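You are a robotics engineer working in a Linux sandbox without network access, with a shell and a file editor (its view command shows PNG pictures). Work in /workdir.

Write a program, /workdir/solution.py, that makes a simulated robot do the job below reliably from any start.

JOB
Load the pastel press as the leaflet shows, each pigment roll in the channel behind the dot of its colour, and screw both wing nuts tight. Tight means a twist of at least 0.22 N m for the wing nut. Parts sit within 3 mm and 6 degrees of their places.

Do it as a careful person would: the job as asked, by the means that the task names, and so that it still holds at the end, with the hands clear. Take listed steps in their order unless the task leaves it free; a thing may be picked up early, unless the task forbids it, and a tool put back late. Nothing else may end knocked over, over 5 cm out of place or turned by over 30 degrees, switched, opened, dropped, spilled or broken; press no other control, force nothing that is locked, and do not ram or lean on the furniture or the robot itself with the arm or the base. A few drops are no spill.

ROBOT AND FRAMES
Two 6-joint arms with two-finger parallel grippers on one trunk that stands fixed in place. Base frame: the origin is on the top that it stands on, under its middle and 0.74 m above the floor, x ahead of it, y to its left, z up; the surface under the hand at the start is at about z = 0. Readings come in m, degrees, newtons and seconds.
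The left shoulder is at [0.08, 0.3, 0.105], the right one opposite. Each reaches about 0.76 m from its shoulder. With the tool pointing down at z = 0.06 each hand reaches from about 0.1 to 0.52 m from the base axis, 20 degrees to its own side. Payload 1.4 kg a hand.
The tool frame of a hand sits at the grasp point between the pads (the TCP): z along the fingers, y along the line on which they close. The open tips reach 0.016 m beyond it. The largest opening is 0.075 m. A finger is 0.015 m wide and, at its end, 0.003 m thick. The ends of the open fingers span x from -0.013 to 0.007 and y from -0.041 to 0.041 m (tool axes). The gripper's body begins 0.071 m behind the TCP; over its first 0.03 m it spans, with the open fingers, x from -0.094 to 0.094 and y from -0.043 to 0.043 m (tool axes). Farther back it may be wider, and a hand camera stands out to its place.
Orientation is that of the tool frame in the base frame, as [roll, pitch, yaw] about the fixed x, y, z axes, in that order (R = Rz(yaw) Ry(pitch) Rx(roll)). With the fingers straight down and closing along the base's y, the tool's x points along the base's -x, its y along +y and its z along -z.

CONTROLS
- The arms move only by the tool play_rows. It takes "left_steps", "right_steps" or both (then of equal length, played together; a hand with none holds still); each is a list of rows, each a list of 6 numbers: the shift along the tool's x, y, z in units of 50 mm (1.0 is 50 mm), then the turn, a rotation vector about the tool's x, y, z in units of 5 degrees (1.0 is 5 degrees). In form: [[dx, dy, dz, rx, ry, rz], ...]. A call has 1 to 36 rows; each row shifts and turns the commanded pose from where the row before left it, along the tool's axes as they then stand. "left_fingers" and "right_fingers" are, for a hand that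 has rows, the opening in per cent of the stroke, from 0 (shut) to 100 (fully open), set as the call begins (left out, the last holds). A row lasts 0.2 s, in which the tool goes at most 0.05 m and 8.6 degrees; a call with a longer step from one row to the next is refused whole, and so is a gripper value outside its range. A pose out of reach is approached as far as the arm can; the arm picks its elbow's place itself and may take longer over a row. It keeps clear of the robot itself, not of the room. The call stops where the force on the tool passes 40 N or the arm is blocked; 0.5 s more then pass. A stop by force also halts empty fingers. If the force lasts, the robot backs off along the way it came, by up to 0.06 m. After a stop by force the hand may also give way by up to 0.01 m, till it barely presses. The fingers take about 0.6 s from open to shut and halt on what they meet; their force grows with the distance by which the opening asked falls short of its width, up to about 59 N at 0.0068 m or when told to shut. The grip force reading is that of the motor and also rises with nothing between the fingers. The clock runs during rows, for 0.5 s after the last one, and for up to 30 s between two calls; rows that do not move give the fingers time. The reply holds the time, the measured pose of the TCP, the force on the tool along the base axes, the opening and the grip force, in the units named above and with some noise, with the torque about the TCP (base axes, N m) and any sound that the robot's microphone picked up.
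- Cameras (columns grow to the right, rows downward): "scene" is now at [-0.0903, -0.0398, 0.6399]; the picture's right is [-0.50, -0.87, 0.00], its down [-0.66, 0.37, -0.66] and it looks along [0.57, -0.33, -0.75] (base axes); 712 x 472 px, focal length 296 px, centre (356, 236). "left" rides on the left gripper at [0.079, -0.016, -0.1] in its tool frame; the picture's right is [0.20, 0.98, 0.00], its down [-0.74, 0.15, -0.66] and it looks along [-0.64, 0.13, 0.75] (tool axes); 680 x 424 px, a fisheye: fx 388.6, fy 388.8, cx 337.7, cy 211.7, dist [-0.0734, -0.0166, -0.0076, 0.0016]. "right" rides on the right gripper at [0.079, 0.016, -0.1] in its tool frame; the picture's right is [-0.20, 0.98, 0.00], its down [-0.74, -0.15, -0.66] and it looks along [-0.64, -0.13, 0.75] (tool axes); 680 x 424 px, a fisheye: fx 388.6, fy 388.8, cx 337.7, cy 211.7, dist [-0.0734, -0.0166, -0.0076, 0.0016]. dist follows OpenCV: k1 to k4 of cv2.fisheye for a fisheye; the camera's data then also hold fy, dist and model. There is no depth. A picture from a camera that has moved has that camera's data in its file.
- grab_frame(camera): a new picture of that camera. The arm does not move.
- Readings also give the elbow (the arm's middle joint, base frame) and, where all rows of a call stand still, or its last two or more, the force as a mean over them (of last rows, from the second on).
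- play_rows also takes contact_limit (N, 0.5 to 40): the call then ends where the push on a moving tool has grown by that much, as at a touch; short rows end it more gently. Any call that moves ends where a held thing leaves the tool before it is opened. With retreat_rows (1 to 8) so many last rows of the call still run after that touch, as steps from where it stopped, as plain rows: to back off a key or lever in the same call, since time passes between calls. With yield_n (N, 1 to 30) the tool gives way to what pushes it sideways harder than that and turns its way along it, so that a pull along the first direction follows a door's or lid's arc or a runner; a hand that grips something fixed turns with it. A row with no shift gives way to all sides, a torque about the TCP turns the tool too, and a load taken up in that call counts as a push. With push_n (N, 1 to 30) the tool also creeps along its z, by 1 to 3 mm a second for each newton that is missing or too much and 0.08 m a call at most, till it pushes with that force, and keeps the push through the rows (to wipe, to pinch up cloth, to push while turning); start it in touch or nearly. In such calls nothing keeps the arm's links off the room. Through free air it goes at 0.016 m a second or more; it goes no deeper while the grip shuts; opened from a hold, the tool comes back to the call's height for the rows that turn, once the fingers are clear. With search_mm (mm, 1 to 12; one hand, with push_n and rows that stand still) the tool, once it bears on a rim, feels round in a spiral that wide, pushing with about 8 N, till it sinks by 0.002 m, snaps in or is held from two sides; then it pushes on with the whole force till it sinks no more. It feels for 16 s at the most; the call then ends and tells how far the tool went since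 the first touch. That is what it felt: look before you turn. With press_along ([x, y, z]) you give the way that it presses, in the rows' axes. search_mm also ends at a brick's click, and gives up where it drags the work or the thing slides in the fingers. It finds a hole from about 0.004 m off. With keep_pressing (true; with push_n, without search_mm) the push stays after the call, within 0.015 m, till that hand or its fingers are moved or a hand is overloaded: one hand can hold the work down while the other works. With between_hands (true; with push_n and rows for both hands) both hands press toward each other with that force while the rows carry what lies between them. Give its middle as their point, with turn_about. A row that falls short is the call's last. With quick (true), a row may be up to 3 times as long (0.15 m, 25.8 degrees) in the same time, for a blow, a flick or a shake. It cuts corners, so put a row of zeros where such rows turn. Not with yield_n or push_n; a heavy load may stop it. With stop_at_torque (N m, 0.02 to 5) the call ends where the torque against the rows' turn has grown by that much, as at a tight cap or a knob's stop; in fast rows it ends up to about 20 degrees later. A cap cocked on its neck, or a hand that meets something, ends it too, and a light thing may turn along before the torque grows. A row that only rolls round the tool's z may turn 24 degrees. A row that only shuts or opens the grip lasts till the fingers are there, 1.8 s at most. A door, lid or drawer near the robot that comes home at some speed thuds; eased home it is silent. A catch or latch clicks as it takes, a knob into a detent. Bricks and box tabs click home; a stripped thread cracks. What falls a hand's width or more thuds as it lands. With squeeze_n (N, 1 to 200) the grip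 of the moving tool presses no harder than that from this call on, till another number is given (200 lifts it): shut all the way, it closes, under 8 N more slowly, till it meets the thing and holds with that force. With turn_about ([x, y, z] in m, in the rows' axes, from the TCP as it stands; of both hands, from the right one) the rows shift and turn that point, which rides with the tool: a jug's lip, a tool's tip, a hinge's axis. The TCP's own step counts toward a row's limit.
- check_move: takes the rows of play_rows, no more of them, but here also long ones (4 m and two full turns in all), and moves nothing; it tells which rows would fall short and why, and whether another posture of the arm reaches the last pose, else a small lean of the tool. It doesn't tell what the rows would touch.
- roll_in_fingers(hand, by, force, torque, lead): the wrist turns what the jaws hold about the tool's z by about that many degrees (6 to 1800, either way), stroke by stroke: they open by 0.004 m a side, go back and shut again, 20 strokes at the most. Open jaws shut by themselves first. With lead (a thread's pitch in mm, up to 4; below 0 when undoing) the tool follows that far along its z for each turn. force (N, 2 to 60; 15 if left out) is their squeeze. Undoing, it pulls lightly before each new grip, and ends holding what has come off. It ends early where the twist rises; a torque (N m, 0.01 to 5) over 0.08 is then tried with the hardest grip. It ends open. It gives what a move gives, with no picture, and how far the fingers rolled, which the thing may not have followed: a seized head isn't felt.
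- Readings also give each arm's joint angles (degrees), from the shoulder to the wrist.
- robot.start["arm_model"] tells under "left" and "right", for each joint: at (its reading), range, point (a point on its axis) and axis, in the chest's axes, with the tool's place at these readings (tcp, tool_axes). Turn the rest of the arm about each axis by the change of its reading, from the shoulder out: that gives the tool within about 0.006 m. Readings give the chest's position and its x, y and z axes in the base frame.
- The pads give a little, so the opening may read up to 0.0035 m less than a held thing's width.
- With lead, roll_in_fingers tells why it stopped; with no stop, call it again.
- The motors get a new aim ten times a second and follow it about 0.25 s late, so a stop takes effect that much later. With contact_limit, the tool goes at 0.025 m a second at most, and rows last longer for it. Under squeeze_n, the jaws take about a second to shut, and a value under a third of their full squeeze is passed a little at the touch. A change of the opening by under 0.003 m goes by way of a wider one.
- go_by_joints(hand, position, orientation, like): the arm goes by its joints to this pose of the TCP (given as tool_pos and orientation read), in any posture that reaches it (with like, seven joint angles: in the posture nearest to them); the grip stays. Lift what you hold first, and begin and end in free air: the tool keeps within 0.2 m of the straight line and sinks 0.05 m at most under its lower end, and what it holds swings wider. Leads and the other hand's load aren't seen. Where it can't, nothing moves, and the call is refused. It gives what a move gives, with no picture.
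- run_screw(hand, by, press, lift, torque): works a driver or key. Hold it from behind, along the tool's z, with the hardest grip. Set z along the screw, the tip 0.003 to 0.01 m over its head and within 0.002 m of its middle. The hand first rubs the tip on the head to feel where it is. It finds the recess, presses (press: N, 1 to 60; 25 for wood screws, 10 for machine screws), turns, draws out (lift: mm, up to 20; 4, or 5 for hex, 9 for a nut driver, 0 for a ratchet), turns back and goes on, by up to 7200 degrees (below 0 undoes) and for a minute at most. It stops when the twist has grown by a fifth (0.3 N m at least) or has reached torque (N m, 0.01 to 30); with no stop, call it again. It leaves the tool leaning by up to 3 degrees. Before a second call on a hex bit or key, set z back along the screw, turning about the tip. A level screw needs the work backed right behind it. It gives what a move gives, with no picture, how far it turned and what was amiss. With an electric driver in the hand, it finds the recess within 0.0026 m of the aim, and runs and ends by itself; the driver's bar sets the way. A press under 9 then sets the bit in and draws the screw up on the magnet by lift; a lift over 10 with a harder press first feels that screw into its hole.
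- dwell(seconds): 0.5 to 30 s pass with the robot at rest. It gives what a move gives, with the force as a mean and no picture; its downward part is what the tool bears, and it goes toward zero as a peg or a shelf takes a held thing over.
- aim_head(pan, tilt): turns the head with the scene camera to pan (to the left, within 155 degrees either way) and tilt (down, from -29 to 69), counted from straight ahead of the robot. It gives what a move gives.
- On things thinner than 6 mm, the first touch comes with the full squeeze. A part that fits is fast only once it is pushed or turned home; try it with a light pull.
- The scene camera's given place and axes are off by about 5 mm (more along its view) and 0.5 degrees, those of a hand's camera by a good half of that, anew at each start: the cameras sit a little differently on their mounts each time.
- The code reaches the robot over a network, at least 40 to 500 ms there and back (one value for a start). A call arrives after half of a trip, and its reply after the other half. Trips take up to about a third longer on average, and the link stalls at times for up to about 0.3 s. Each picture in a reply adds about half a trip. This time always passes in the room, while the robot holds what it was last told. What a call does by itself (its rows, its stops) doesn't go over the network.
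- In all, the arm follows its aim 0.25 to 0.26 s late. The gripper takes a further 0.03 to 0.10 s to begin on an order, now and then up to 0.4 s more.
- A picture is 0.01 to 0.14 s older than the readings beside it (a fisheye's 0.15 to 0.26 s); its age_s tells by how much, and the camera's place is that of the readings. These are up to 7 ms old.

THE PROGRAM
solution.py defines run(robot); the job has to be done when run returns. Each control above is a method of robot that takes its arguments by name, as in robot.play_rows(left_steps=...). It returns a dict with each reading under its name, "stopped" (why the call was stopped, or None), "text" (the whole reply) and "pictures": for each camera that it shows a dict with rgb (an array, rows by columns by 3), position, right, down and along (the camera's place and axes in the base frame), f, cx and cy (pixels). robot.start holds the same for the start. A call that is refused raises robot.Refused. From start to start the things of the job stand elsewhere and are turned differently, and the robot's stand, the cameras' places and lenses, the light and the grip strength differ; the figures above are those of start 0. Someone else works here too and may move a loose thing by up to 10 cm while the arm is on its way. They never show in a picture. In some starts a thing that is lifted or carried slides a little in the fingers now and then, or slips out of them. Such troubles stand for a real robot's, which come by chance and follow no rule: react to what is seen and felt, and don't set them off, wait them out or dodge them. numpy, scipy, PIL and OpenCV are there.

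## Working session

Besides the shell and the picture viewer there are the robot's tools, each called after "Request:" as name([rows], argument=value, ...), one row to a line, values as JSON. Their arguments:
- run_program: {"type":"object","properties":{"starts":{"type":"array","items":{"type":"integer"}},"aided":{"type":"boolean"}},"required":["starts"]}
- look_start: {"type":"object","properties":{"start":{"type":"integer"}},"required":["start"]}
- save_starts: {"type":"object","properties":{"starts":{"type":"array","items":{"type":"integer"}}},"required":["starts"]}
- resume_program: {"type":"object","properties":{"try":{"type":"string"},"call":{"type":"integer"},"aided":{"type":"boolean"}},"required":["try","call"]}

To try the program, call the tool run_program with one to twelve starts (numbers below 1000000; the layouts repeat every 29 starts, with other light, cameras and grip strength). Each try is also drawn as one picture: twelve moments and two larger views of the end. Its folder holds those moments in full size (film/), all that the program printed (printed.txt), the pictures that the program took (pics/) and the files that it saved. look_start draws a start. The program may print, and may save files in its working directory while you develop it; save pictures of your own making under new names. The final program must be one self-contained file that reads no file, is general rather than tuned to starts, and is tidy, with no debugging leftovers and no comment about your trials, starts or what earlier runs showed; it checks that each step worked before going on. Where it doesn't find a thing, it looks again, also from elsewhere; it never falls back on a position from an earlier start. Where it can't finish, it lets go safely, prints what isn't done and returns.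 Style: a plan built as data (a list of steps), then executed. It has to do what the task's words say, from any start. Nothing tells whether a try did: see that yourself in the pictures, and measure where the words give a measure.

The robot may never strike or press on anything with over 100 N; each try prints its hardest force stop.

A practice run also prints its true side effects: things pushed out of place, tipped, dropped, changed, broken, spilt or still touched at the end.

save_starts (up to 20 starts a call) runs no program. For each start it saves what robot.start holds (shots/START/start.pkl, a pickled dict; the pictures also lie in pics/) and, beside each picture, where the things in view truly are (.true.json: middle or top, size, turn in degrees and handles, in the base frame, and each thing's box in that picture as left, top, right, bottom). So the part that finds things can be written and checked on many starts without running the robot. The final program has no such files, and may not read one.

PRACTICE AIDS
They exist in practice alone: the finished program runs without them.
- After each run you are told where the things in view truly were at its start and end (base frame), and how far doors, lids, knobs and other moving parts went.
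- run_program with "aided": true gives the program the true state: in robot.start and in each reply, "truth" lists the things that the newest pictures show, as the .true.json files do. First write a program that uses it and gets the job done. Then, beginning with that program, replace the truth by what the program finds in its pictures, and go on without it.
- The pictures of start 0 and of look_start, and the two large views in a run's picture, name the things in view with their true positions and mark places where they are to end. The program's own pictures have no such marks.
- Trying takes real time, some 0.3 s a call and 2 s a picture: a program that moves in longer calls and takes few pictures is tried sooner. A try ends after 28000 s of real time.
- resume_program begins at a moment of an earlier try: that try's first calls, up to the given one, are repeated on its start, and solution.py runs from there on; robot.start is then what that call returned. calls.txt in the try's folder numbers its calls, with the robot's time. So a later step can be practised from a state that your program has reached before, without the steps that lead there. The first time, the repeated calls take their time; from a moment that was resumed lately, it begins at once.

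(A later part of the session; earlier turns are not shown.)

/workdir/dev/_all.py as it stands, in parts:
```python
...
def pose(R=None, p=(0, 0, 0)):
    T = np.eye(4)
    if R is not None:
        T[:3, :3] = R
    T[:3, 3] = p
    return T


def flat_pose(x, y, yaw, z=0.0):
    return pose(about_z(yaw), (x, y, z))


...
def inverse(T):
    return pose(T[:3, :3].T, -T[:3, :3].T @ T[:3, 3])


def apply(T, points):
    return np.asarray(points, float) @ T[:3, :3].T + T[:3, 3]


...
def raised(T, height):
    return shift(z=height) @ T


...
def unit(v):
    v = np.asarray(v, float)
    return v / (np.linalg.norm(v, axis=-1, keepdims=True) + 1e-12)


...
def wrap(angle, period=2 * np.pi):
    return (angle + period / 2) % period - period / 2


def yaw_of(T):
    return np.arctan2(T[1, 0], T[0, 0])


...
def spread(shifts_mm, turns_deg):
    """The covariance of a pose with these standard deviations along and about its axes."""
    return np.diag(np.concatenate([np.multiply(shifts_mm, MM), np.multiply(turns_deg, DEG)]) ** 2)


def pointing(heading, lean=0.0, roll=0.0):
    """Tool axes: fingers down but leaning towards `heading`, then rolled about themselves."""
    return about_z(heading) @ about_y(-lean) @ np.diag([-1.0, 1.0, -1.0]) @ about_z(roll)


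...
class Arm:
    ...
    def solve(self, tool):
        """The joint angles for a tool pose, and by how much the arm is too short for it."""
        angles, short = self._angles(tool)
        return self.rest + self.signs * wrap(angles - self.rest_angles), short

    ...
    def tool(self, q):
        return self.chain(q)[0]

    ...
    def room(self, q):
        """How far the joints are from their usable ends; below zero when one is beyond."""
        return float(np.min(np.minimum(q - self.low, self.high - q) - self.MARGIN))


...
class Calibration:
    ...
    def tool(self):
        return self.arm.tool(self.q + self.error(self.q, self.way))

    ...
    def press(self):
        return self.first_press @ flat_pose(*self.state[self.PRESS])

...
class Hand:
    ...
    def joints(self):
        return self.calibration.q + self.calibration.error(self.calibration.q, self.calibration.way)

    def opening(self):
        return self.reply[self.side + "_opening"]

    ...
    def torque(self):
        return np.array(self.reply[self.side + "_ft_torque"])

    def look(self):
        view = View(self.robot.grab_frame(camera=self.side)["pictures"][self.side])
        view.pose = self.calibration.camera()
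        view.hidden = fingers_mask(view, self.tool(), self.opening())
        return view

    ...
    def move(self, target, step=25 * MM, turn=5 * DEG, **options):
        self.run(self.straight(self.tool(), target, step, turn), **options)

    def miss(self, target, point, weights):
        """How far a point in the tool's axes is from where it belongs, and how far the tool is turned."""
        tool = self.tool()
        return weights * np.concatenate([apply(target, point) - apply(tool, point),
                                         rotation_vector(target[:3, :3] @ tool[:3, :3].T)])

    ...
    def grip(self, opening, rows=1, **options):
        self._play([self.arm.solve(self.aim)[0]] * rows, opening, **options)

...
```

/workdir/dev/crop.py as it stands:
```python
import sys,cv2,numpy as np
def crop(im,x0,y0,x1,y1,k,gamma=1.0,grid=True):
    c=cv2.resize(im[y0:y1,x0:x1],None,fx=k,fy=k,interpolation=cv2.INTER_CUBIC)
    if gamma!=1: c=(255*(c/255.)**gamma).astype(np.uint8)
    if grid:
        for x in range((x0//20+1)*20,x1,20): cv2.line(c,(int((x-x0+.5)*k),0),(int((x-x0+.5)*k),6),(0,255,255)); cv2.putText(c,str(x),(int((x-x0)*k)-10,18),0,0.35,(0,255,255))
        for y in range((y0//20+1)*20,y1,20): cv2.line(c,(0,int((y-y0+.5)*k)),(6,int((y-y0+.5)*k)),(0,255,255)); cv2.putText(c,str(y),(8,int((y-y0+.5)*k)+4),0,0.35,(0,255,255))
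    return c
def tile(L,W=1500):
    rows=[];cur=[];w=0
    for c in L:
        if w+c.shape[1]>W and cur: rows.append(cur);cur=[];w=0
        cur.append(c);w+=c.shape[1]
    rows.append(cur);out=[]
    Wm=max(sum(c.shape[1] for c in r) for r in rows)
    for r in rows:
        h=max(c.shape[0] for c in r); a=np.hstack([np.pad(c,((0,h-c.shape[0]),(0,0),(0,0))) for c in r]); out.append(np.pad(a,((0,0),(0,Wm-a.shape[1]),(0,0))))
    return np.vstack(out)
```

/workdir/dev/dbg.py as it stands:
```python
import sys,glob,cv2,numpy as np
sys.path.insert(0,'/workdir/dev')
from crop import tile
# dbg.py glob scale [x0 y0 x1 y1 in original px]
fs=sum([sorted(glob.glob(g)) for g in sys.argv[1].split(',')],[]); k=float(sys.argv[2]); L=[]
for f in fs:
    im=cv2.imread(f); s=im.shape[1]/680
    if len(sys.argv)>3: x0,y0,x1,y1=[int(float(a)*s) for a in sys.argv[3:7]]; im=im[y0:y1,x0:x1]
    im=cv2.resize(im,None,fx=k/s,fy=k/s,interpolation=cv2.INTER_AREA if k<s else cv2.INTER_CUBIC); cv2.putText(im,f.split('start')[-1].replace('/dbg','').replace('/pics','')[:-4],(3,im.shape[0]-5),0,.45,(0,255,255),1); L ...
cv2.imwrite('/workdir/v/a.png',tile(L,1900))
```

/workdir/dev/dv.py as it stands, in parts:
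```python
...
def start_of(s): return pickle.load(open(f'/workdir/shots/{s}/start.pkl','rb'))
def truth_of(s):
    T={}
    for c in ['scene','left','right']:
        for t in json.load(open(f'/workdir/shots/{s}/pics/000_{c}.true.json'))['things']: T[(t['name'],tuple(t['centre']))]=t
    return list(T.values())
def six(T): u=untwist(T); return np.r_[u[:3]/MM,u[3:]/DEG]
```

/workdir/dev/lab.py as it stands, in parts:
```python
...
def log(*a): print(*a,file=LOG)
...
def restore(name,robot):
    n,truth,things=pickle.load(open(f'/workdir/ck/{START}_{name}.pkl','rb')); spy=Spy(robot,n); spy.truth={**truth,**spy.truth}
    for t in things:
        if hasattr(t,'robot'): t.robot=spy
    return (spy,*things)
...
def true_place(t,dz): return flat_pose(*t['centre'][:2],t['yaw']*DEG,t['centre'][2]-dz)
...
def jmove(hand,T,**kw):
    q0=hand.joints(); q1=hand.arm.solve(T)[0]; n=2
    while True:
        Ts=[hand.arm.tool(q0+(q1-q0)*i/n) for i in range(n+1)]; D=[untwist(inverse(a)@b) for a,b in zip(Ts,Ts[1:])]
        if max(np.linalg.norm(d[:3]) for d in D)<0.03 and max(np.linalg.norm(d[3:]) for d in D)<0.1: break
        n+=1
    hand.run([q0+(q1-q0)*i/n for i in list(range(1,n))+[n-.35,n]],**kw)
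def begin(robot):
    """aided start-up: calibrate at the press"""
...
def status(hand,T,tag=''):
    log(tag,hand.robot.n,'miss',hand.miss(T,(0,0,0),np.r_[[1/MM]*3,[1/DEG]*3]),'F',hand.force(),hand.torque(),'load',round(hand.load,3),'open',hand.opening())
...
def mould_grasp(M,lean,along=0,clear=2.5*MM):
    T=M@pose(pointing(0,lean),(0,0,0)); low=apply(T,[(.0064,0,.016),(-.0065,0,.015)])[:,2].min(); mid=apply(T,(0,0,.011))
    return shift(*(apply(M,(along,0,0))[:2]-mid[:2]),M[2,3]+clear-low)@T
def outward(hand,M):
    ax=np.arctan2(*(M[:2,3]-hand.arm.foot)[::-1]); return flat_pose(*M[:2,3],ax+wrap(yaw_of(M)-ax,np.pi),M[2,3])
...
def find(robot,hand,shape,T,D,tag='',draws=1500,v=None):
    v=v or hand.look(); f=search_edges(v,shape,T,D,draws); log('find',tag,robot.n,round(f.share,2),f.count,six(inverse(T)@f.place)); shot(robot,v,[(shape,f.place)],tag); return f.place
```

Request:
resume_program(try="017_start37", call=496, aided=true)

```text
start 37: the program ran to its end; ended at 1214 s after 77 calls; force stops 0; side effects: none; picture: runs/018_start37/film.png
truly, at the start (base frame, m): lower mould middle [0.582, -0.196, 0.019], turned 139.0 degrees; steel-backed upper mould middle [0.598, -0.443, 0.02], turned -45.0 degrees; blue pigment roll middle [0.242, -0.098, 0.026], turned 135.0 degrees; yellow pigment roll middle [0.203, -0.059, 0.026], turned 135.0 degrees; red pigment roll middle [0.281, -0.136, 0.026], turned 135.0 degrees; wing nut middle [0.351, -0.045, 0.023], turned 135.0 degrees; wing nut middle [0.291, 0.016, 0.023], turned 135.0 degrees; press bed middle [0.455, -0.252, 0.042], turned 135.0 degrees; press work board middle [0.45, -0.257, 0.011], turned 135.0 degrees; leaflet middle [0.317, -0.535, 0.133], turned 139.0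 degrees
truly, at the end (base frame, m): lower mould middle [0.45, -0.257, 0.033], turned 135.0 degrees; steel-backed upper mould middle [0.45, -0.257, 0.052], turned -46.0 degrees; wing nut middle [0.498, -0.305, 0.074], turned -145.0 degrees; wing nut middle [0.291, 0.015, 0.023], turned 135.0 degrees; press bed middle [0.455, -0.253, 0.042], turned 135.0 degrees; press work board middle [0.45, -0.257, 0.011], turned 135.0 degrees; leaflet middle [0.317, -0.535, 0.133], turned 139.0 degrees
ck nut_snug2 537
```

```bash
cd /workdir; cut -c1-100 runs/018_start37/log.txt | tail -82 | paste - -
```

```text
h -33.3 lag 0.66 T 0.06 497	h -41.3 lag 0.55 T 0.06 498
h -49.3 lag 0.69 T 0.08 499	h -57.3 lag 0.65 T 0.08 500
h -65.3 lag 1.01 T 0.09 501	h -73.3 lag 0.38 T 0.03 502
regrip [(0.075, 16.0)]	h 8.7 lag 0.23 T -0.01 510
h 0.7 lag 0.51 T 0.03 511	h -7.3 lag 0.86 T 0.04 512
h -15.3 lag 0.61 T 0.04 513	h -23.3 lag 0.33 T 0.09 514
h -31.3 lag 0.25 T 0.02 515	h -39.3 lag 0.54 T 0.02 516
h -47.3 lag 0.58 T 0.01 517	h -55.3 lag 0.24 T -0.02 518
h -63.3 lag 0.44 T -0.06 519	h -71.3 lag 0.21 T 0.02 520
h -79.3 lag 0.08 T 0.0 521	regrip [(0.075, -80.0)]
h 2.7 lag 0.47 T 0.08 529	h -5.3 lag 0.5 T 0.09 530
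h -13.3 lag 0.31 T 0.05 531	h -21.3 lag 0.52 T 0.07 532
h -29.3 lag 1.04 T 0.08 533	h -37.3 lag 0.82 T 0.15 534
h -45.3 lag 1.28 T 0.16 535	h -53.3 lag 1.92 T 0.2 536
h -61.3 lag 2.43 T 0.29 537	CHECKPOINT nut_snug2 537
[(0.074, -148.0)]	h -63.3 lag 2.54 T 0.36 539
h -65.3 lag 3.11 T 0.79 540	h -67.3 lag 2.79 T 0.34 541
h -69.3 lag 2.84 T 0.4 542	h -71.3 lag 2.84 T 0.41 543
[(0.074, -154.0)]	h -73.3 lag 2.87 T 0.41 545
h -75.3 lag 3.05 T 0.54 546	h -77.3 lag 3.34 T 0.52 547
h -79.3 lag 3.43 T 0.55 548	h -81.3 lag 3.09 T 0.43 549
[(0.074, -160.0)]	h -83.3 lag 2.61 T 0.3 551
h -85.3 lag 2.8 T 0.37 552	h -87.3 lag 2.54 T 0.33 553
h -89.3 lag 0.99 T -0.02 554	h -91.3 lag 1.61 T 0.04 555
[(0.074, -155.0)]	h -93.3 lag 2.05 T 0.12 557
h -95.3 lag 3.46 T 0.4 558	h -97.3 lag 5.36 T 0.31 559
h -99.3 lag 7.21 T 0.24 560	h -101.3 lag 8.65 T 0.16 561
[(0.074, -157.0)]	h -103.3 lag 9.88 T 0.12 563
h -105.3 lag 10.34 T 0.2 564	h -107.3 lag 12.25 T 0.16 565
h -109.3 lag 13.87 T 0.12 566	h -111.3 lag 15.02 T 0.18 567
[(0.074, -158.0)]	[(0.074, -145.0)]
[(0.074, -145.0)]	
```

```bash
cd /workdir; cat > solution.py <<'E'
import sys; sys.path.insert(0,'/workdir/dev')
from lab import *
def run(robot):
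    robot,hand,N,ax,h=restore('nut_snug2',robot); C=hand.calibration
    lean=35*DEG
    def at(N,h,z=0): return raised(mould_grasp(flat_pose(*N[:2,3],ax+h*DEG,N[2,3]),lean,0,2*MM),z)
    def lag(h): return -hand.miss(at(N,h),(0,0,0),np.ones(6))[5]/DEG
    def yaw(): hand.look(); return [(x['centre'][2],x['yaw']) for x in robot.truth['wing nut'] if x['centre'][2]>.05]
    def go(h): hand.run([hand.arm.solve(at(N,h))[0]],free=False); log('h',round(h,1),'lag',round(lag(h),2),'T',hand.torque()[2],hand.opening(),robot.n)
    hand.run([hand.joints()],free=False); log(hand.torque()); hand.grip(.055,2); hand.move(at(N,h,.03),step=8*MM); log('released',yaw()); h2=32
    hand.run([hand.arm.solve(at(N,x,.03))[0] for x in np.linspace(h,h2,13)[1:]]); h=h2; hand.move(at(N,h),step=6*MM,free=False); hand.grip(0,4); log('regrip',yaw())
    for k in range(30):
        h-=1.5 if k<8 else 4; go(h)
        if k%3==2: log(yaw())
        if lag(h)>16: break
    hand.run([hand.joints()],free=False); hand.grip(.055,2); log(yaw()); hand.move(raised(hand.tool(),.03),step=8*MM); log(yaw())
E
```

```text
(no output)
```

Request:
resume_program(try="018_start37", call=537, aided=true)

```text
start 37: the program ran to its end; ended at 1238 s after 53 calls; force stops 0; side effects: none; picture: runs/019_start37/film.png
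truly, at the start (base frame, m): lower mould middle [0.582, -0.196, 0.019], turned 139.0 degrees; steel-backed upper mould middle [0.598, -0.443, 0.02], turned -45.0 degrees; blue pigment roll middle [0.242, -0.098, 0.026], turned 135.0 degrees; yellow pigment roll middle [0.203, -0.059, 0.026], turned 135.0 degrees; red pigment roll middle [0.281, -0.136, 0.026], turned 135.0 degrees; wing nut middle [0.351, -0.045, 0.023], turned 135.0 degrees; wing nut middle [0.291, 0.016, 0.023], turned 135.0 degrees; press bed middle [0.455, -0.252, 0.042], turned 135.0 degrees; press work board middle [0.45, -0.257, 0.011], turned 135.0 degrees; leaflet middle [0.317, -0.535, 0.133], turned 139.0 degrees
truly, at the end (base frame, m): lower mould middle [0.45, -0.257, 0.033], turned 134.0 degrees; steel-backed upper mould middle [0.45, -0.256, 0.052], turned -46.0 degrees; wing nut middle [0.498, -0.305, 0.074], turned 154.0 degrees; wing nut middle [0.292, 0.016, 0.023], turned 135.0 degrees; press bed middle [0.455, -0.252, 0.042], turned 134.0 degrees; press work board middle [0.451, -0.256, 0.011], turned 135.0 degrees; leaflet middle [0.317, -0.535, 0.133], turned 139.0 degrees
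```

```bash
cd /workdir; cut -c1-140 runs/019_start37/log.txt | paste - -
```

```text
[-0.15 -0.07  0.01]	released [(0.074, -148.0)]
regrip [(0.074, -148.0)]	h 30.5 lag 1.15 T 0.1 0.0168 546
h 29.0 lag 1.31 T 0.21 0.0168 547	h 27.5 lag 1.94 T 0.26 0.0168 548
[(0.074, -148.0)]	h 26.0 lag 1.94 T 0.16 0.0168 550
h 24.5 lag 1.93 T 0.22 0.0167 551	h 23.0 lag 1.68 T 0.19 0.0165 552
[(0.074, -148.0)]	h 21.5 lag 1.37 T 0.15 0.0164 554
h 20.0 lag 1.48 T 0.05 0.0164 555	h 16.0 lag 1.18 T 0.12 0.0158 556
[(0.074, -148.0)]	h 12.0 lag 1.08 T 0.0 0.0156 558
h 8.0 lag 2.33 T 0.29 0.0155 559	h 4.0 lag 3.71 T 0.7 0.0156 560
[(0.074, -150.0)]	h 0.0 lag 3.87 T 0.66 0.0156 562
h -4.0 lag 4.15 T 0.78 0.0158 563	h -8.0 lag 4.17 T 0.76 0.0158 564
[(0.074, -161.0)]	h -12.0 lag 4.79 T 0.9 0.0159 566
h -16.0 lag 4.58 T 1.08 0.0162 567	h -20.0 lag 5.21 T 1.05 0.0163 568
[(0.074, -170.0)]	h -24.0 lag 5.29 T 1.22 0.0164 570
h -28.0 lag 5.81 T 1.27 0.0165 571	h -32.0 lag 5.83 T 1.23 0.0171 572
[(0.074, -179.0)]	h -36.0 lag 5.84 T 1.36 0.0176 574
h -40.0 lag 6.41 T 1.4 0.0179 575	h -44.0 lag 6.38 T 1.49 0.0181 576
[(0.074, 173.0)]	h -48.0 lag 6.76 T 1.55 0.0182 578
h -52.0 lag 7.03 T 1.6 0.0191 579	h -56.0 lag 7.11 T 1.66 0.0191 580
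[(0.074, 163.0)]	h -60.0 lag 7.38 T 1.73 0.0199 582
h -64.0 lag 7.87 T 1.8 0.0204 583	h -68.0 lag 7.91 T 1.77 0.0205 584
[(0.074, 154.0)]	[(0.074, 154.0)]
[(0.074, 154.0)]	
```

```bash
cd /workdir; cat > dev/a.py <<'E'
from lab import *
import types
for s in range(29):
    st=start_of(s); T=truth_of(s); b=[t for t in T if t['name']=='press work board'][0]; P=flat_pose(*b['centre'][:2],b['yaw']*DEG)
    out=f'{s:2d} '
    main='right' if abs(b['yaw'])<160 else 'left'
    for name in ('lower mould','steel-backed upper mould'):
        t=[t for t in T if t['name']==name]
        if not t: out+='  (not seen) |'; continue
        t=t[0]; side=main
        hand=types.SimpleNamespace(arm=Arm(st,side)); M=outward(hand,flat_pose(*t['centre'][:2],t['yaw']*DEG,t['foot_top_z'][0]))
        d=M[:2,3]-hand.arm.foot; az=np.arctan2(d[1],d[0]); res=[]
        for along in (0,-.03,-.05,-.07):
            ok=None
            for lean in range(0,62,2):
                G=mould_grasp(M,lean*DEG,along)
                if all((lambda q,sh:sh==0 and hand.arm.room(q)>0 and q[2]>30*DEG)(*hand.arm.solve(raised(G,z))) for z in (0,.03)): ok=lean; break
            res.append(f'{ok}' if ok is not None else '-')
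        pf=apply(inverse(P),M[:3,3])
        out+=f" r{np.linalg.norm(d):.2f} az{az/DEG:4.0f} rel{wrap(yaw_of(M)-az)/DEG:4.0f} P({pf[0]*1000:4.0f},{pf[1]*1000:4.0f}) t{t['tilt']:2d} lean "+' '.join(f'{r:>2}' for r in res)+' |'
    l=[t for t in T if t['name']=='leaflet']
    print(out,main[0],l[0]['centre'][:2] if l else None,l[0]['yaw'] if l else None)
E
python dev/a.py
```

```text
 0  r0.74 az  -5 rel -47 P(-217,-168) t10 lean  -  -  -  - | r0.59 az -20 rel -89 P(-185,  56) t 0 lean  -  -  -  - | r [0.266, -0.52] 143.0
 1  r0.68 az  -8 rel -83 P(-295, -98) t 0 lean  -  -  -  - | r0.58 az -22 rel  17 P(-294,  82) t 0 lean 32 26 22 18 | r [0.282, -0.529] 140.0
 2  r0.72 az  -4 rel -73 P(-301,-161) t 7 lean  -  -  -  - | r0.56 az  11 rel  -4 P( -69,-157) t 6 lean 26 18 14 10 | r [0.283, -0.533] 139.0
 3  r0.67 az  -9 rel -10 P(-251,-138) t 0 lean 52 44 40 36 | r0.67 az -25 rel   9 P(-331,  27) t 0 lean 50 42 38 34 | r [0.232, -0.544] 125.0
 4  r0.59 az -15 rel  64 P(-269,   8) t 0 lean  -  -  -  - | r0.56 az  12 rel   3 P( -61,-158) t 6 lean 24 18 14  8 | r [0.289, -0.535] 122.0
 5  r0.72 az  -6 rel -51 P(-310,-144) t 0 lean  -  -  -  - | r0.57 az -20 rel  45 P(-277,  68) t 0 lean 38 32 28 24 | r [0.275, -0.504] 128.0
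 6  r0.72 az -12 rel -71 P(-315,-134) t 0 lean  -  -  -  - | r0.54 az -24 rel   3 P(-208,  64) t 0 lean 22 14 10  6 | r [0.242, -0.561] 138.0
 7  r0.51 az  14 rel -81 P( -20,-127) t 0 lean  -  -  -  - | r0.65 az -22 rel  22 P(-349,  52) t 0 lean 46 40 36 32 | r [0.282, -0.518] 131.0
 8  r0.53 az  11 rel -52 P( -50,-136) t 0 lean 26 20 16 12 | r0.56 az -15 rel -30 P(-236,  27) t 0 lean 28 22 18 12 | r [0.317, -0.535] 139.0
 9  r0.63 az  -4 rel  37 P(-139,-171) t 6 lean 48 42 38 34 | r0.75 az -22 rel  -9 P(-202,  67) t 0 lean  -  - 56 52 | l [0.556, -0.219] 172.0
10  r0.70 az -13 rel -69 P(-296,-115) t 0 lean  -  -  -  - | r0.62 az -31 rel -63 P(-304, 102) t 0 lean  -  -  -  - | r [0.22, -0.551] 131.0
11  r0.69 az  -4 rel -20 P(-196,-168) t 7 lean 56 50 44 40 | r0.77 az -16 rel -39 P(-247,   3) t 0 lean  -  -  -  - | l [0.629, -0.221] 169.0
12  r0.71 az -18 rel  26 P(-335, -65) t 0 lean  - 58 54 48 | r0.36 az -20 rel -15 P( -26, 104) t 0 lean  0  0  0  0 | r [0.275, -0.541] 132.0
13  r0.62 az -18 rel -50 P(-204,  29) t 0 lean 54 48 46 44 | r0.75 az -25 rel  77 P(-356,  55) t 0 lean  -  -  -  - | r [0.286, -0.531] 136.0
14  r0.72 az  -9 rel  86 P(-241,-117) t 0 lean  -  -  -  - | r0.53 az   7 rel -50 P(  20,-116) t 0 lean 26 20 16 12 | r [0.26, -0.514] 138.0
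15  r0.71 az  -9 rel  83 P(-228,-112) t 0 lean  -  -  -  - | r0.63 az -29 rel  77 P(-263, 137) t 0 lean  -  -  -  - | r [0.277, -0.504] 131.0
16  r0.76 az -12 rel  84 P(-353, -59) t 0 lean  -  -  -  - | r0.68 az -23 rel -59 P(-232,  55) t 0 lean  -  -  -  - | l [0.542, -0.217] -176.0
17  r0.53 az  15 rel -14 P( -19,-148) t 0 lean 18 12  8  4 | r0.71 az  -6 rel -13 P(-307,-134) t 0 lean 60 52 48 44 | r [0.287, -0.489] 138.0
18  r0.73 az  -7 rel  11 P(-233,-139) t 0 lean  - 58 54 48 | r0.64 az -24 rel  68 P(-254,  74) t 0 lean  -  -  -  - | r [0.307, -0.552] 144.0
19  r0.67 az  -6 rel -39 P(-273,-145) t 0 lean 60 54 52 48 | r0.72 az -27 rel  40 P(-248, 118) t 0 lean  -  -  -  - | l [0.254, -0.111] 174.0
20  r0.74 az -15 rel -57 P(-346,-115) t 0 lean  -  -  -  - | r0.51 az -19 rel  63 P(-164,  31) t 0 lean 22 16 12 10 | r [0.219, -0.551] 118.0
21  r0.68 az  -7 rel -53 P(-290,-112) t 0 lean  -  -  -  - | r0.55 az  10 rel -75 P( -69,-143) t 0 lean  -  -  -  - | r [0.262, -0.521] 146.0Traceback (most recent call last):
  File "/workdir/dev/a.py", line 4, in <module>
    st=start_of(s); T=truth_of(s); b=[t for t in T if t['name']=='press work board'][0]; P=flat_pose(*b['centre'][:2],b['yaw']*DEG)
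                                     ~~~~~~~~~~~~~~~~~~~~~~~~~~~~~~~~~~~~~~~~~~~~~~~^^^
IndexError: list index out of range
```

```bash
cd /workdir; cat > solution.py <<'E'
import sys; sys.path.insert(0,'/workdir/dev')
from lab import *
CASES={14:('lower mould',90,12),15:('lower mould',0,12),16:('lower mould',-90,12),19:('steel-backed upper mould',90,12),11:('steel-backed upper mould',-90,20),21:('lower mould',0,20)}
def run(robot):
    robot,hand=begin(robot); C=hand.calibration; name,roll,press=CASES[START%29]
    b=robot.truth['press work board'][0]; B=flat_pose(*b['centre'][:2],b['yaw']*DEG)
    t=[t for t in truth_of(START%29) if t['name']==name][0]; H=t['size'][2]; shape=lower_outline if 'lower' in name else upper_outline
    M=C.press()@inverse(B)@true_place(t,H/2)
    def poke(p,lean,roll):
        h=np.arctan2(*(p[:2]-hand.arm.foot)[::-1]); R=pointing(h,lean*DEG,roll*DEG); tips=np.array([(6.4,2.7,15.5),(6.4,-2.7,15.5),(-6.1,2.7,14.2),(-6.1,-2.7,14.2)])*MM@R.T
        return pose(R,p-tips[tips[:,2].argmin()])
    def ok(T): q,sh=hand.arm.solve(T); return sh==0 and hand.arm.room(q)>0 and q[2]>30*DEG
    def spot(M): return min([apply(M,(x,y,H)) for x in (-.068,.068) for y in (-.016,.016)],key=lambda p:np.linalg.norm(p[:2]-hand.arm.foot))
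    h=np.arctan2(*(M[:2,3]-hand.arm.foot)[::-1]); out=np.array([np.cos(h),np.sin(h),0])
    jmove(hand,pose(pointing(h,45*DEG),np.r_[hand.arm.foot,.17]+.5*out),opening=.075); jmove(hand,pose(pointing(h,62*DEG),np.r_[hand.arm.foot,.13]+.6*out))
    M=find(robot,hand,shape,M,spread([10,10,3],[1,1,3]),'far',3000)
    for k in range(2):
        p=spot(M); lean=next(l for l in range(20,80) if all(ok(poke(p+(0,0,z),l,roll)) for z in (-press*MM,.03))); log('lean',lean,np.linalg.norm(p[:2]-hand.arm.foot))
        jmove(hand,poke(p+(0,0,.09),lean+8,roll),opening=0); hand.move(poke(p+(0,0,.03),lean,roll)); M=find(robot,hand,shape,M,spread([6,6,3],[1,1,3]),'near',1500); p=spot(M)
        hand.move(poke(p+(0,0,-press*MM),lean,roll),step=5*MM,free=False); status(hand,poke(p,lean,roll),'pressed')
        way=unit(np.r_[hand.arm.foot-p[:2],0])
        for d in (.02,.04,.06):
            hand.move(poke(p+way*d+(0,0,-press*MM),lean,roll),step=5*MM,free=False); status(hand,poke(p+way*d,lean,roll),'drag')
        hand.move(raised(hand.tool(),.04),step=8*MM); v=hand.look(); t2=robot.truth[name][0]; M2=C.press()@inverse(B)@true_place(t2,H/2)
        log('moved',six(inverse(true_place(t,0))@true_place(t2,0)),'spot moved',(apply(true_place(t2,H/2),apply(inverse(M),p))-apply(true_place(t,H/2),apply(inverse(M),p)))@way/MM); t=t2
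        M=find(robot,hand,shape,M2,spread([8,8,3],[1,1,3]),'after',2000,v)
E
```

```text
(no output)
```

Request:
run_program(starts=[14,15,16,19,11,21], aided=true)

```text
start 14: the program ran to its end; ended at 62 s after 31 calls; force stops 0; side effects: none; picture: runs/020_start14/film.png
truly, at the start (base frame, m): lower mould middle [0.774, -0.415, 0.019], turned -103.0 degrees; steel-backed upper mould middle [0.589, -0.231, 0.02], turned 137.0 degrees; blue pigment roll middle [0.313, -0.168, 0.026], turned 135.0 degrees; yellow pigment roll middle [0.274, -0.129, 0.026], turned 135.0 degrees; red pigment roll middle [0.351, -0.207, 0.026], turned 135.0 degrees; wing nut middle [0.441, -0.108, 0.023], turned 71.0 degrees; wing nut middle [0.362, -0.055, 0.023], turned 135.0 degrees; press work board middle [0.521, -0.327, 0.011], turned 135.0 degrees; press bed middle [0.525, -0.323, 0.042], turned 135.0 degrees; leaflet middle [0.26, -0.514, 0.133], turned 138.0 degrees
truly, at the end (base frame, m): lower mould middle [0.772, -0.416, 0.019], turned -105.0 degrees; steel-backed upper mould middle [0.589, -0.231, 0.02], turned 137.0 degrees; blue pigment roll middle [0.313, -0.168, 0.026], turned 135.0 degrees; yellow pigment roll middle [0.274, -0.129, 0.026], turned 135.0 degrees; red pigment roll middle [0.351, -0.207, 0.026], turned 135.0 degrees; wing nut middle [0.441, -0.108, 0.023], turned 71.0 degrees; wing nut middle [0.362, -0.055, 0.023], turned 135.0 degrees; press bed middle [0.525, -0.323, 0.042], turned 135.0 degrees; press work board middle [0.521, -0.327, 0.011], turned 135.0 degrees; leaflet middle [0.264, -0.526, 0.133], turned 140.0 degrees

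start 15: the program ran to its end; ended at 62 s after 31 calls; force stops 0; side effects: none; picture: runs/020_start15/film.png
truly, at the start (base frame, m): lower mould middle [0.761, -0.409, 0.019], turned 74.0 degrees; steel-backed upper mould middle [0.61, -0.61, 0.02], turned -132.0 degrees; blue pigment roll middle [0.313, -0.168, 0.026], turned 135.0 degrees; yellow pigment roll middle [0.274, -0.129, 0.026], turned 135.0 degrees; red pigment roll middle [0.347, -0.171, 0.026], turned -138.0 degrees; wing nut middle [0.426, -0.094, 0.023], turned -26.0 degrees; wing nut middle [0.362, -0.055, 0.023], turned 135.0 degrees; press work board middle [0.521, -0.327, 0.011], turned 135.0 degrees; press bed middle [0.525, -0.323, 0.042], turned 135.0 degrees; leaflet middle [0.277, -0.504, 0.133], turned 131.0 degrees
truly, at the end (base frame, m): lower mould middle [0.761, -0.409, 0.019], turned 74.0 degrees; steel-backed upper mould middle [0.61, -0.61, 0.02], turned -132.0 degrees; blue pigment roll middle [0.312, -0.168, 0.026], turned 135.0 degrees; yellow pigment roll middle [0.274, -0.129, 0.026], turned 135.0 degrees; red pigment roll middle [0.347, -0.171, 0.026], turned -139.0 degrees; wing nut middle [0.426, -0.094, 0.023], turned -26.0 degrees; wing nut middle [0.362, -0.055, 0.023], turned 135.0 degrees; press bed middle [0.525, -0.323, 0.042], turned 135.0 degrees; press work board middle [0.521, -0.327, 0.011], turned 135.0 degrees; leaflet middle [0.282, -0.527, 0.133], turned 133.0 degrees

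start 16: the program ran to its end; ended at 62 s after 31 calls; force stops 0; side effects: none; picture: runs/020_start16/film.png
truly, at the start (base frame, m): lower mould middle [0.803, 0.146, 0.019], turned -108.0 degrees; steel-backed upper mould middle [0.682, 0.032, 0.02], turned -82.0 degrees; blue pigment roll middle [0.19, 0.052, 0.026], turned 180.0 degrees; yellow pigment roll middle [0.135, 0.052, 0.026], turned 180.0 degrees; red pigment roll middle [0.245, 0.052, 0.026], turned 180.0 degrees; wing nut middle [0.22, 0.152, 0.023], turned 15.0 degrees; wing nut middle [0.139, 0.148, 0.023], turned -82.0 degrees; press bed middle [0.45, 0.093, 0.042], turned -180.0 degrees; press work board middle [0.45, 0.087, 0.011], turned -180.0 degrees; leaflet middle [0.542, -0.217, 0.133], turned -176.0 degrees
truly, at the end (base frame, m): lower mould middle [0.8, 0.146, 0.019], turned -110.0 degrees; steel-backed upper mould middle [0.679, 0.033, 0.02], turned -79.0 degrees; blue pigment roll middle [0.19, 0.052, 0.026], turned -180.0 degrees; yellow pigment roll middle [0.135, 0.052, 0.026], turned -180.0 degrees; red pigment roll middle [0.245, 0.052, 0.026], turned -180.0 degrees; wing nut middle [0.22, 0.152, 0.023], turned 15.0 degrees; wing nut middle [0.139, 0.148, 0.023], turned -82.0 degrees; press bed middle [0.45, 0.093, 0.042], turned -180.0 degrees; press work board middle [0.45, 0.087, 0.011], turned -180.0 degrees; leaflet middle [0.542, -0.217, 0.133], turned -176.0 degrees

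start 19: the program ran to its end; ended at 63 s after 31 calls; force stops 0; side effects: none; picture: runs/020_start19/film.png
truly, at the start (base frame, m): lower mould middle [0.723, 0.232, 0.019], turned 135.0 degrees; steel-backed upper mould middle [0.698, -0.031, 0.02], turned 13.0 degrees; blue pigment roll middle [0.19, 0.063, 0.026], turned 180.0 degrees; yellow pigment roll middle [0.135, 0.067, 0.026], turned 180.0 degrees; red pigment roll middle [0.244, 0.059, 0.026], turned -180.0 degrees; wing nut middle [0.23, 0.167, 0.023], turned 180.0 degrees; wing nut middle [0.145, 0.167, 0.023], turned 180.0 degrees; press bed middle [0.45, 0.093, 0.042], turned 180.0 degrees; press work board middle [0.45, 0.087, 0.011], turned 180.0 degrees; leaflet middle [0.254, -0.111, 0.14], turned 174.0 degrees
truly, at the end (base frame, m): lower mould middle [0.723, 0.232, 0.019], turned 135.0 degrees; steel-backed upper mould middle [0.698, -0.031, 0.02], turned 13.0 degrees; blue pigment roll middle [0.19, 0.063, 0.026], turned 180.0 degrees; yellow pigment roll middle [0.135, 0.067, 0.026], turned 180.0 degrees; red pigment roll middle [0.244, 0.059, 0.026], turned -180.0 degrees; wing nut middle [0.23, 0.167, 0.023], turned 180.0 degrees; wing nut middle [0.145, 0.167, 0.023], turned 180.0 degrees; press bed middle [0.45, 0.093, 0.042], turned 180.0 degrees; press work board middle [0.45, 0.087, 0.011], turned 180.0 degrees; leaflet middle [0.254, -0.111, 0.14], turned 174.0 degrees

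start 11: the program ran to its end; ended at 69 s after 31 calls; force stops 0; side effects: none; picture: runs/020_start11/film.png
truly, at the start (base frame, m): lower mould middle [0.746, 0.255, 0.017], turned 156.0 degrees; steel-backed upper mould middle [0.797, 0.084, 0.02], turned -55.0 degrees; blue pigment roll middle [0.29, 0.052, 0.026], turned 180.0 degrees; yellow pigment roll middle [0.235, 0.052, 0.026], turned 180.0 degrees; red pigment roll middle [0.345, 0.052, 0.026], turned 180.0 degrees; wing nut middle [0.328, 0.158, 0.023], turned 111.0 degrees; wing nut middle [0.245, 0.167, 0.023], turned 180.0 degrees; leaflet middle [0.629, -0.221, 0.133], turned 169.0 degrees; press bed middle [0.55, 0.093, 0.042], turned 180.0 degrees; press work board middle [0.55, 0.087, 0.011], turned 180.0 degrees
truly, at the end (base frame, m): lower mould middle [0.746, 0.255, 0.017], turned 156.0 degrees; steel-backed upper mould middle [0.797, 0.084, 0.02], turned -55.0 degrees; blue pigment roll middle [0.29, 0.052, 0.026], turned -180.0 degrees; yellow pigment roll middle [0.235, 0.052, 0.026], turned -180.0 degrees; red pigment roll middle [0.345, 0.052, 0.026], turned -180.0 degrees; wing nut middle [0.328, 0.158, 0.023], turned 111.0 degrees; wing nut middle [0.245, 0.167, 0.023], turned -180.0 degrees; press bed middle [0.55, 0.093, 0.042], turned -180.0 degrees; press work board middle [0.55, 0.087, 0.011], turned -180.0 degrees; leaflet middle [0.629, -0.221, 0.133], turned 169.0 degrees

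start 21: the program ran to its end; ended at 69 s after 31 calls; force stops 0; side effects: none; picture: runs/020_start21/film.png
truly, at the start (base frame, m): lower mould middle [0.734, -0.383, 0.019], turned -60.0 degrees; steel-backed upper mould middle [0.6, -0.205, 0.02], turned -65.0 degrees; blue pigment roll middle [0.242, -0.098, 0.026], turned 135.0 degrees; yellow pigment roll middle [0.203, -0.059, 0.026], turned 135.0 degrees; red pigment roll middle [0.281, -0.136, 0.026], turned 135.0 degrees; wing nut middle [0.351, -0.045, 0.023], turned 135.0 degrees; wing nut middle [0.291, 0.016, 0.023], turned 135.0 degrees; press bed middle [0.455, -0.252, 0.042], turned 135.0 degrees; press work board middle [0.45, -0.257, 0.011], turned 135.0 degrees; leaflet middle [0.262, -0.521, 0.133], turned 146.0 degrees
truly, at the end (base frame, m): lower mould middle [0.677, -0.372, 0.019], turned -60.0 degrees; steel-backed upper mould middle [0.6, -0.205, 0.02], turned -65.0 degrees; blue pigment roll middle [0.242, -0.098, 0.026], turned 135.0 degrees; yellow pigment roll middle [0.203, -0.059, 0.026], turned 135.0 degrees; red pigment roll middle [0.281, -0.136, 0.026], turned 135.0 degrees; wing nut middle [0.351, -0.045, 0.023], turned 135.0 degrees; wing nut middle [0.291, 0.016, 0.023], turned 135.0 degrees; press bed middle [0.454, -0.253, 0.042], turned 135.0 degrees; press work board middle [0.45, -0.257, 0.011], turned 135.0 degrees; leaflet middle [0.262, -0.521, 0.133], turned 146.0 degrees
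```

```bash
cd /workdir; for s in 14 15 16 19 11 21; do echo == $s; grep -v '^fix\|^fingers' runs/020_start$s/log.txt | sed 's/ load.*//' | cut -c1-125; done; python dev/dbg.py 'runs/020_start*/dbg/*near*' 0.68
```

```text
== 14
find far 13 0.81 179 [ 1.69  1.3   2.79  0.91 -0.29  0.58]
lean 53 0.7174805702765494
find near 16 0.77 128 [-0.04  0.58 -3.93  0.21 -0.54 -0.51]
pressed 17 miss [-4.08  0.51 -0.44  0.52  1.9  -0.13] F [-2.1  1.4  0.6] [-0.03 -0.05  0.03]
drag 18 miss [-7.65  2.33  0.25  0.88  2.95  0.1 ] F [ 0.2 -1.3  1. ] [ 0.02 -0.05  0.01]
drag 19 miss [-1.9   0.58 17.07  0.06  0.5  -0.09] F [ 0.3  0.9 -0.2] [0.03 0.   0.  ]
drag 20 miss [-1.58  0.71 16.72  0.13  0.43  0.08] F [ 0.4  0.4 -0.3] [ 0.02 -0.02  0.03]
moved [ 0.22 -0.97  0.    0.    0.   -1.  ] spot moved 2.1596641593044907
find after 22 0.7 91 [ 2.47  1.23 -0.97  0.32 -1.05  0.02]
lean 52 0.7147566274007459
find near 25 0.77 125 [-0.15  0.66 -0.47  0.81  0.02 -0.48]
pressed 26 miss [-4.48  0.72 -1.58  0.44  1.77  0.23] F [0.9 0.1 0.9] [-0.04 -0.03  0.  ]
drag 27 miss [-7.52  1.7   0.08  0.81  2.75 -0.04] F [-0.3 -0.3 -0.4] [-0.02 -0.07  0.  ]
drag 28 miss [-1.18  0.65 16.96  0.11  0.19 -0.12] F [-0.2 -0.1 -0.7] [-0.03 -0.01 -0.02]
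drag 29 miss [-1.64  0.5  16.58 -0.11  0.07 -0.03] F [ 2.  -0.7 -0.6] [ 0.01 -0.05  0.  ]
moved [ 1.21 -0.73  0.    0.    0.   -1.  ] spot moved 1.9009293463964512
find after 31 0.66 92 [ 0.46 -1.85 -1.76 -0.12 -0.84 -0.24]
== 15
find far 13 0.88 140 [ 0.85 -0.77  1.16 -0.76  0.05 -0.28]
lean 54 0.6866757010221105
find near 16 0.81 241 [ 1.08  0.96 -1.35  0.03  0.2   0.11]
pressed 17 miss [-8.29  1.64  1.56  0.59  2.65 -0.16] F [ 2.9 -0.2  2.6] [ 0.02 -0.01 -0.02]
drag 18 miss [-11.19   3.91  -4.68   1.16   3.88   0.38] F [ 3.9 -0.7  2.2] [ 0.14  0.34 -0.04]
drag 19 miss [-15.65   3.95 -13.84   1.5    5.52  -0.2 ] F [ 2.4 -1.7  2.5] [0.21 0.46 0.14]
drag 20 miss [-6.06  2.33 -1.42  0.62  2.4   0.1 ] F [0.  0.1 1.4] [0.07 0.14 0.05]
moved [0. 0. 0. 0. 0. 0.] spot moved 0.0
find after 22 0.73 290 [ 1.66 -0.81  0.19 -0.19  0.14  0.13]
lean 54 0.6874033307686964
find near 25 0.73 269 [ 0.25  1.85 -1.89 -0.23  0.15 -0.26]
pressed 26 miss [-5.31  1.26  0.05  0.53  2.05 -0.12] F [ 4.5 -2.2  2.5] [0.12 0.36 0.08]
drag 27 miss [-12.41   3.31  -5.95   0.96   4.05   0.14] F [ 0.7 -0.3  1.6] [ 0.09  0.23 -0.08]
drag 28 miss [-13.78   4.01 -13.48   1.28   4.96   0.11] F [-0.1 -0.5  2.1] [0.13 0.34 0.02]
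drag 29 miss [-8.67  2.49 -5.43  1.01  3.23 -0.12] F [ 2.5 -0.2  2.2] [ 0.09  0.27 -0.01]
moved [0. 0. 0. 0. 0. 0.] spot moved 0.0
find after 31 0.73 290 [ 1.84 -1.05  0.34 -0.25  0.16 -0.01]
== 16
find far 13 0.68 245 [-2.92 -0.87 -1.96  1.07 -0.12 -0.02]
lean 60 0.7401892773516199
find near 16 0.59 137 [ 3.06 -2.21 -1.48 -1.1   0.69  0.77]
pressed 17 miss [-3.79  0.86 -0.3   0.31  1.74 -0.08] F [-1.4 -0.7  1. ] [-0.01 -0.08 -0.01]
drag 18 miss [-6.84  2.19  0.53  0.63  2.64 -0.11] F [ 0.9 -0.8  0.8] [-0.02 -0.08 -0.01]
drag 19 miss [-4.25  2.19  7.16  0.4   1.51  0.07] F [-0.5  0.3  0.7] [ 0.   -0.03  0.  ]
drag 20 miss [-5.36  2.71  3.34  0.46  2.06  0.08] F [0.8 0.1 0.6] [-0.01 -0.07 -0.04]
moved [ 0.62 -1.9   0.    0.    0.   -1.  ] spot moved 3.090777401681691
find after 22 0.68 185 [-1.88 -0.2  -3.73 -0.05 -0.15  0.29]
lean 59 0.7384830446544458
find near 25 0.6 132 [ 1.66 -2.06  1.28 -0.14  0.87  0.09]
pressed 26 miss [-3.1   0.34  1.31  0.33  1.54  0.21] F [-5.5  0.1  0.1] [-0.03 -0.04  0.  ]
drag 27 miss [-6.53  1.96  1.28  0.81  2.39 -0.15] F [ 3.  -0.5  1.2] [ 0.01 -0.02  0.03]
drag 28 miss [-3.41  1.28  8.43  0.27  1.35  0.07] F [1.1 0.  0.2] [ 0.   -0.03  0.01]
drag 29 miss [-4.71  2.38  4.92  0.58  2.03  0.27] F [-2.6 -0.8  1.6] [-0.02 -0.07  0.01]
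moved [ 0.33 -0.95  0.    0.    0.   -1.  ] spot moved 2.129911968076195
find after 31 0.67 194 [-1.7  -0.57 -3.66 -0.03 -0.14  0.17]
== 19
find far 13 0.87 103 [ 6.25 -0.69 -1.49 -0.58  0.44 -0.15]
lean 40 0.666719067308507
find near 16 0.9 114 [-5.83  0.06 -2.3  -0.34 -0.38  0.19]
pressed 17 miss [-4.74  2.31 -1.53  0.84  1.74  0.13] F [ 0.7 -1.6  1.5] [ 0.03  0.01 -0.01]
drag 18 miss [-9.39  5.36 -1.88  1.9   3.02  0.16] F [ 1.9 -2.2  0.5] [-0.02 -0.04 -0.01]
drag 19 miss [-2.1   0.34 16.03  0.17  0.29 -0.11] F [ 0.   0.3 -0.3] [-0.02 -0.04  0.05]
drag 20 miss [-1.01 -1.5  16.04 -0.17 -0.13 -0.12] F [ 1.5 -0.9  0.1] [0.01 0.02 0.  ]
moved [0. 0. 0. 0. 0. 0.] spot moved 0.0
find after 22 0.86 161 [ 0.4  -3.24 -2.47 -0.6  -0.14  0.18]
lean 40 0.6642030375996077
find near 25 0.89 102 [-0.45  2.5  -1.19 -0.17  0.36 -0.44]
pressed 26 miss [-4.55  5.07 -0.18  1.    2.11  0.26] F [-3.5  2.9  1. ] [-0.02 -0.02 -0.02]
drag 27 miss [-7.94  6.38 -1.09  1.74  2.88  0.26] F [-1.4  1.1  0.8] [-0.08 -0.06  0.  ]
drag 28 miss [-2.05 -0.11 14.87  0.18  0.51 -0.11] F [ 1.7 -1.1  0.3] [-0.03 -0.05  0.01]
drag 29 miss [-0.77 -0.4  16.2  -0.04 -0.09 -0.03] F [ 0.9 -1.4 -0.5] [ 0.05 -0.02  0.02]
moved [0. 0. 0. 0. 0. 0.] spot moved 0.0
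find after 31 0.86 159 [ 1.12 -2.59 -3.32 -0.65  0.01  0.05]
== 11
find far 13 0.83 177 [ 1.16  5.24  3.56  0.52 -0.79 -0.17]
lean 51 0.7111016875097983
find near 16 0.87 102 [-3.83 -3.33 -8.61  0.24  0.72  0.01]
pressed 17 miss [-10.88   1.23   0.69   0.61   4.    -0.01] F [-1.5  0.7  1.7] [-0.01 -0.07  0.01]
drag 18 miss [-10.57   2.92  -0.19   0.89   4.12   0.1 ] F [-1.8  0.1  1.4] [-0.02 -0.05  0.02]
drag 19 miss [-4.17  2.09 17.06  0.18  1.71  0.09] F [ 2.9 -0.1 -1.3] [0.01 0.   0.02]
drag 20 miss [-4.34  3.01 16.81  0.18  1.38  0.06] F [0.8 0.5 0.1] [-0.01 -0.03 -0.02]
moved [0. 0. 0. 0. 0. 0.] spot moved 0.0
find after 22 0.83 109 [-0.59  6.45 -3.82  1.14  0.23  0.47]
lean 51 0.7103482003908144
find near 25 0.86 98 [-1.5  -4.2  -0.81 -0.19 -0.13 -0.46]
pressed 26 miss [-10.28   1.05   0.6    0.88   4.04   0.02] F [ 5.2 -0.7  2.4] [ 0.02 -0.02  0.01]
drag 27 miss [-9.49  0.62  0.01  0.88  4.03 -0.21] F [0.2 1.  2.4] [ 0.04 -0.06 -0.01]
drag 28 miss [-1.56  1.88 17.7   0.39  0.95  0.22] F [ 0.6 -1.2 -0.3] [0.   0.04 0.01]
drag 29 miss [-1.64  1.64 17.36  0.23  1.07  0.05] F [-2.2 -0.2  1. ] [ 0.06 -0.03  0.01]
moved [0. 0. 0. 0. 0. 0.] spot moved 0.0
find after 31 0.84 107 [-0.66  7.09 -3.96  1.27  0.29  0.6 ]
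== 21
find far 13 0.88 107 [ 3.19 -3.01  1.82  0.42 -0.46 -0.28]
lean 42 0.6314866441854156
find near 16 0.13 291 [ 0.02 -8.1  -3.93 -0.03 -1.54  5.49]
pressed 17 miss [-2.53 -6.26  3.43 -0.48  1.65 -0.9 ] F [-3.   1.5  3.2] [ 0.05 -0.03  0.01]
drag 18 miss [-12.43  -1.19   3.91   0.03   3.94  -0.29] F [-1.8  0.1  1.1] [-0.09 -0.03 -0.02]
drag 19 miss [-17.36   0.54   3.49   0.27   4.94  -0.08] F [ 1.8 -0.6  0.2] [ 0.03  0.13 -0.07]
drag 20 miss [-35.12   4.63  -8.04   1.09   9.5    1.18] F [ 6.3 -0.1 -1.8] [-0.08 -0.14 -0.29]
moved [-38.03 -43.86   0.     0.     0.     0.  ] spot moved 57.60217740034481
find after 22 0.71 272 [ 0.94 -2.4   0.24  0.04 -0.24 -0.3 ]
lean 30 0.5734713066691532
find near 25 0.63 306 [-0.07 -1.15  0.45  0.13 -0.25 -0.28]
pressed 26 miss [ 0.65 -0.8   0.34 -0.11  0.82  0.04] F [-2.8  0.2  5.7] [ 0.04  0.05 -0.01]
drag 27 miss [-18.89   0.24  -2.98   0.15   5.29   0.1 ] F [ 4.9 -1.   5.6] [0.18 0.8  0.11]
drag 28 miss [-5.89  0.14 10.93  0.15  1.92 -0.19] F [1.1 0.  0.3] [-0.01 -0.05  0.  ]
drag 29 miss [-8.05  0.15 17.3   0.02  1.63 -0.05] F [-1.  -0.1 -0.6] [ 0.   -0.09 -0.02]
moved [0. 0. 0. 0. 0. 0.] spot moved 0.0
find after 31 0.75 252 [ 1.7  -1.18 -0.19  0.32 -0.46 -0.67]
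```

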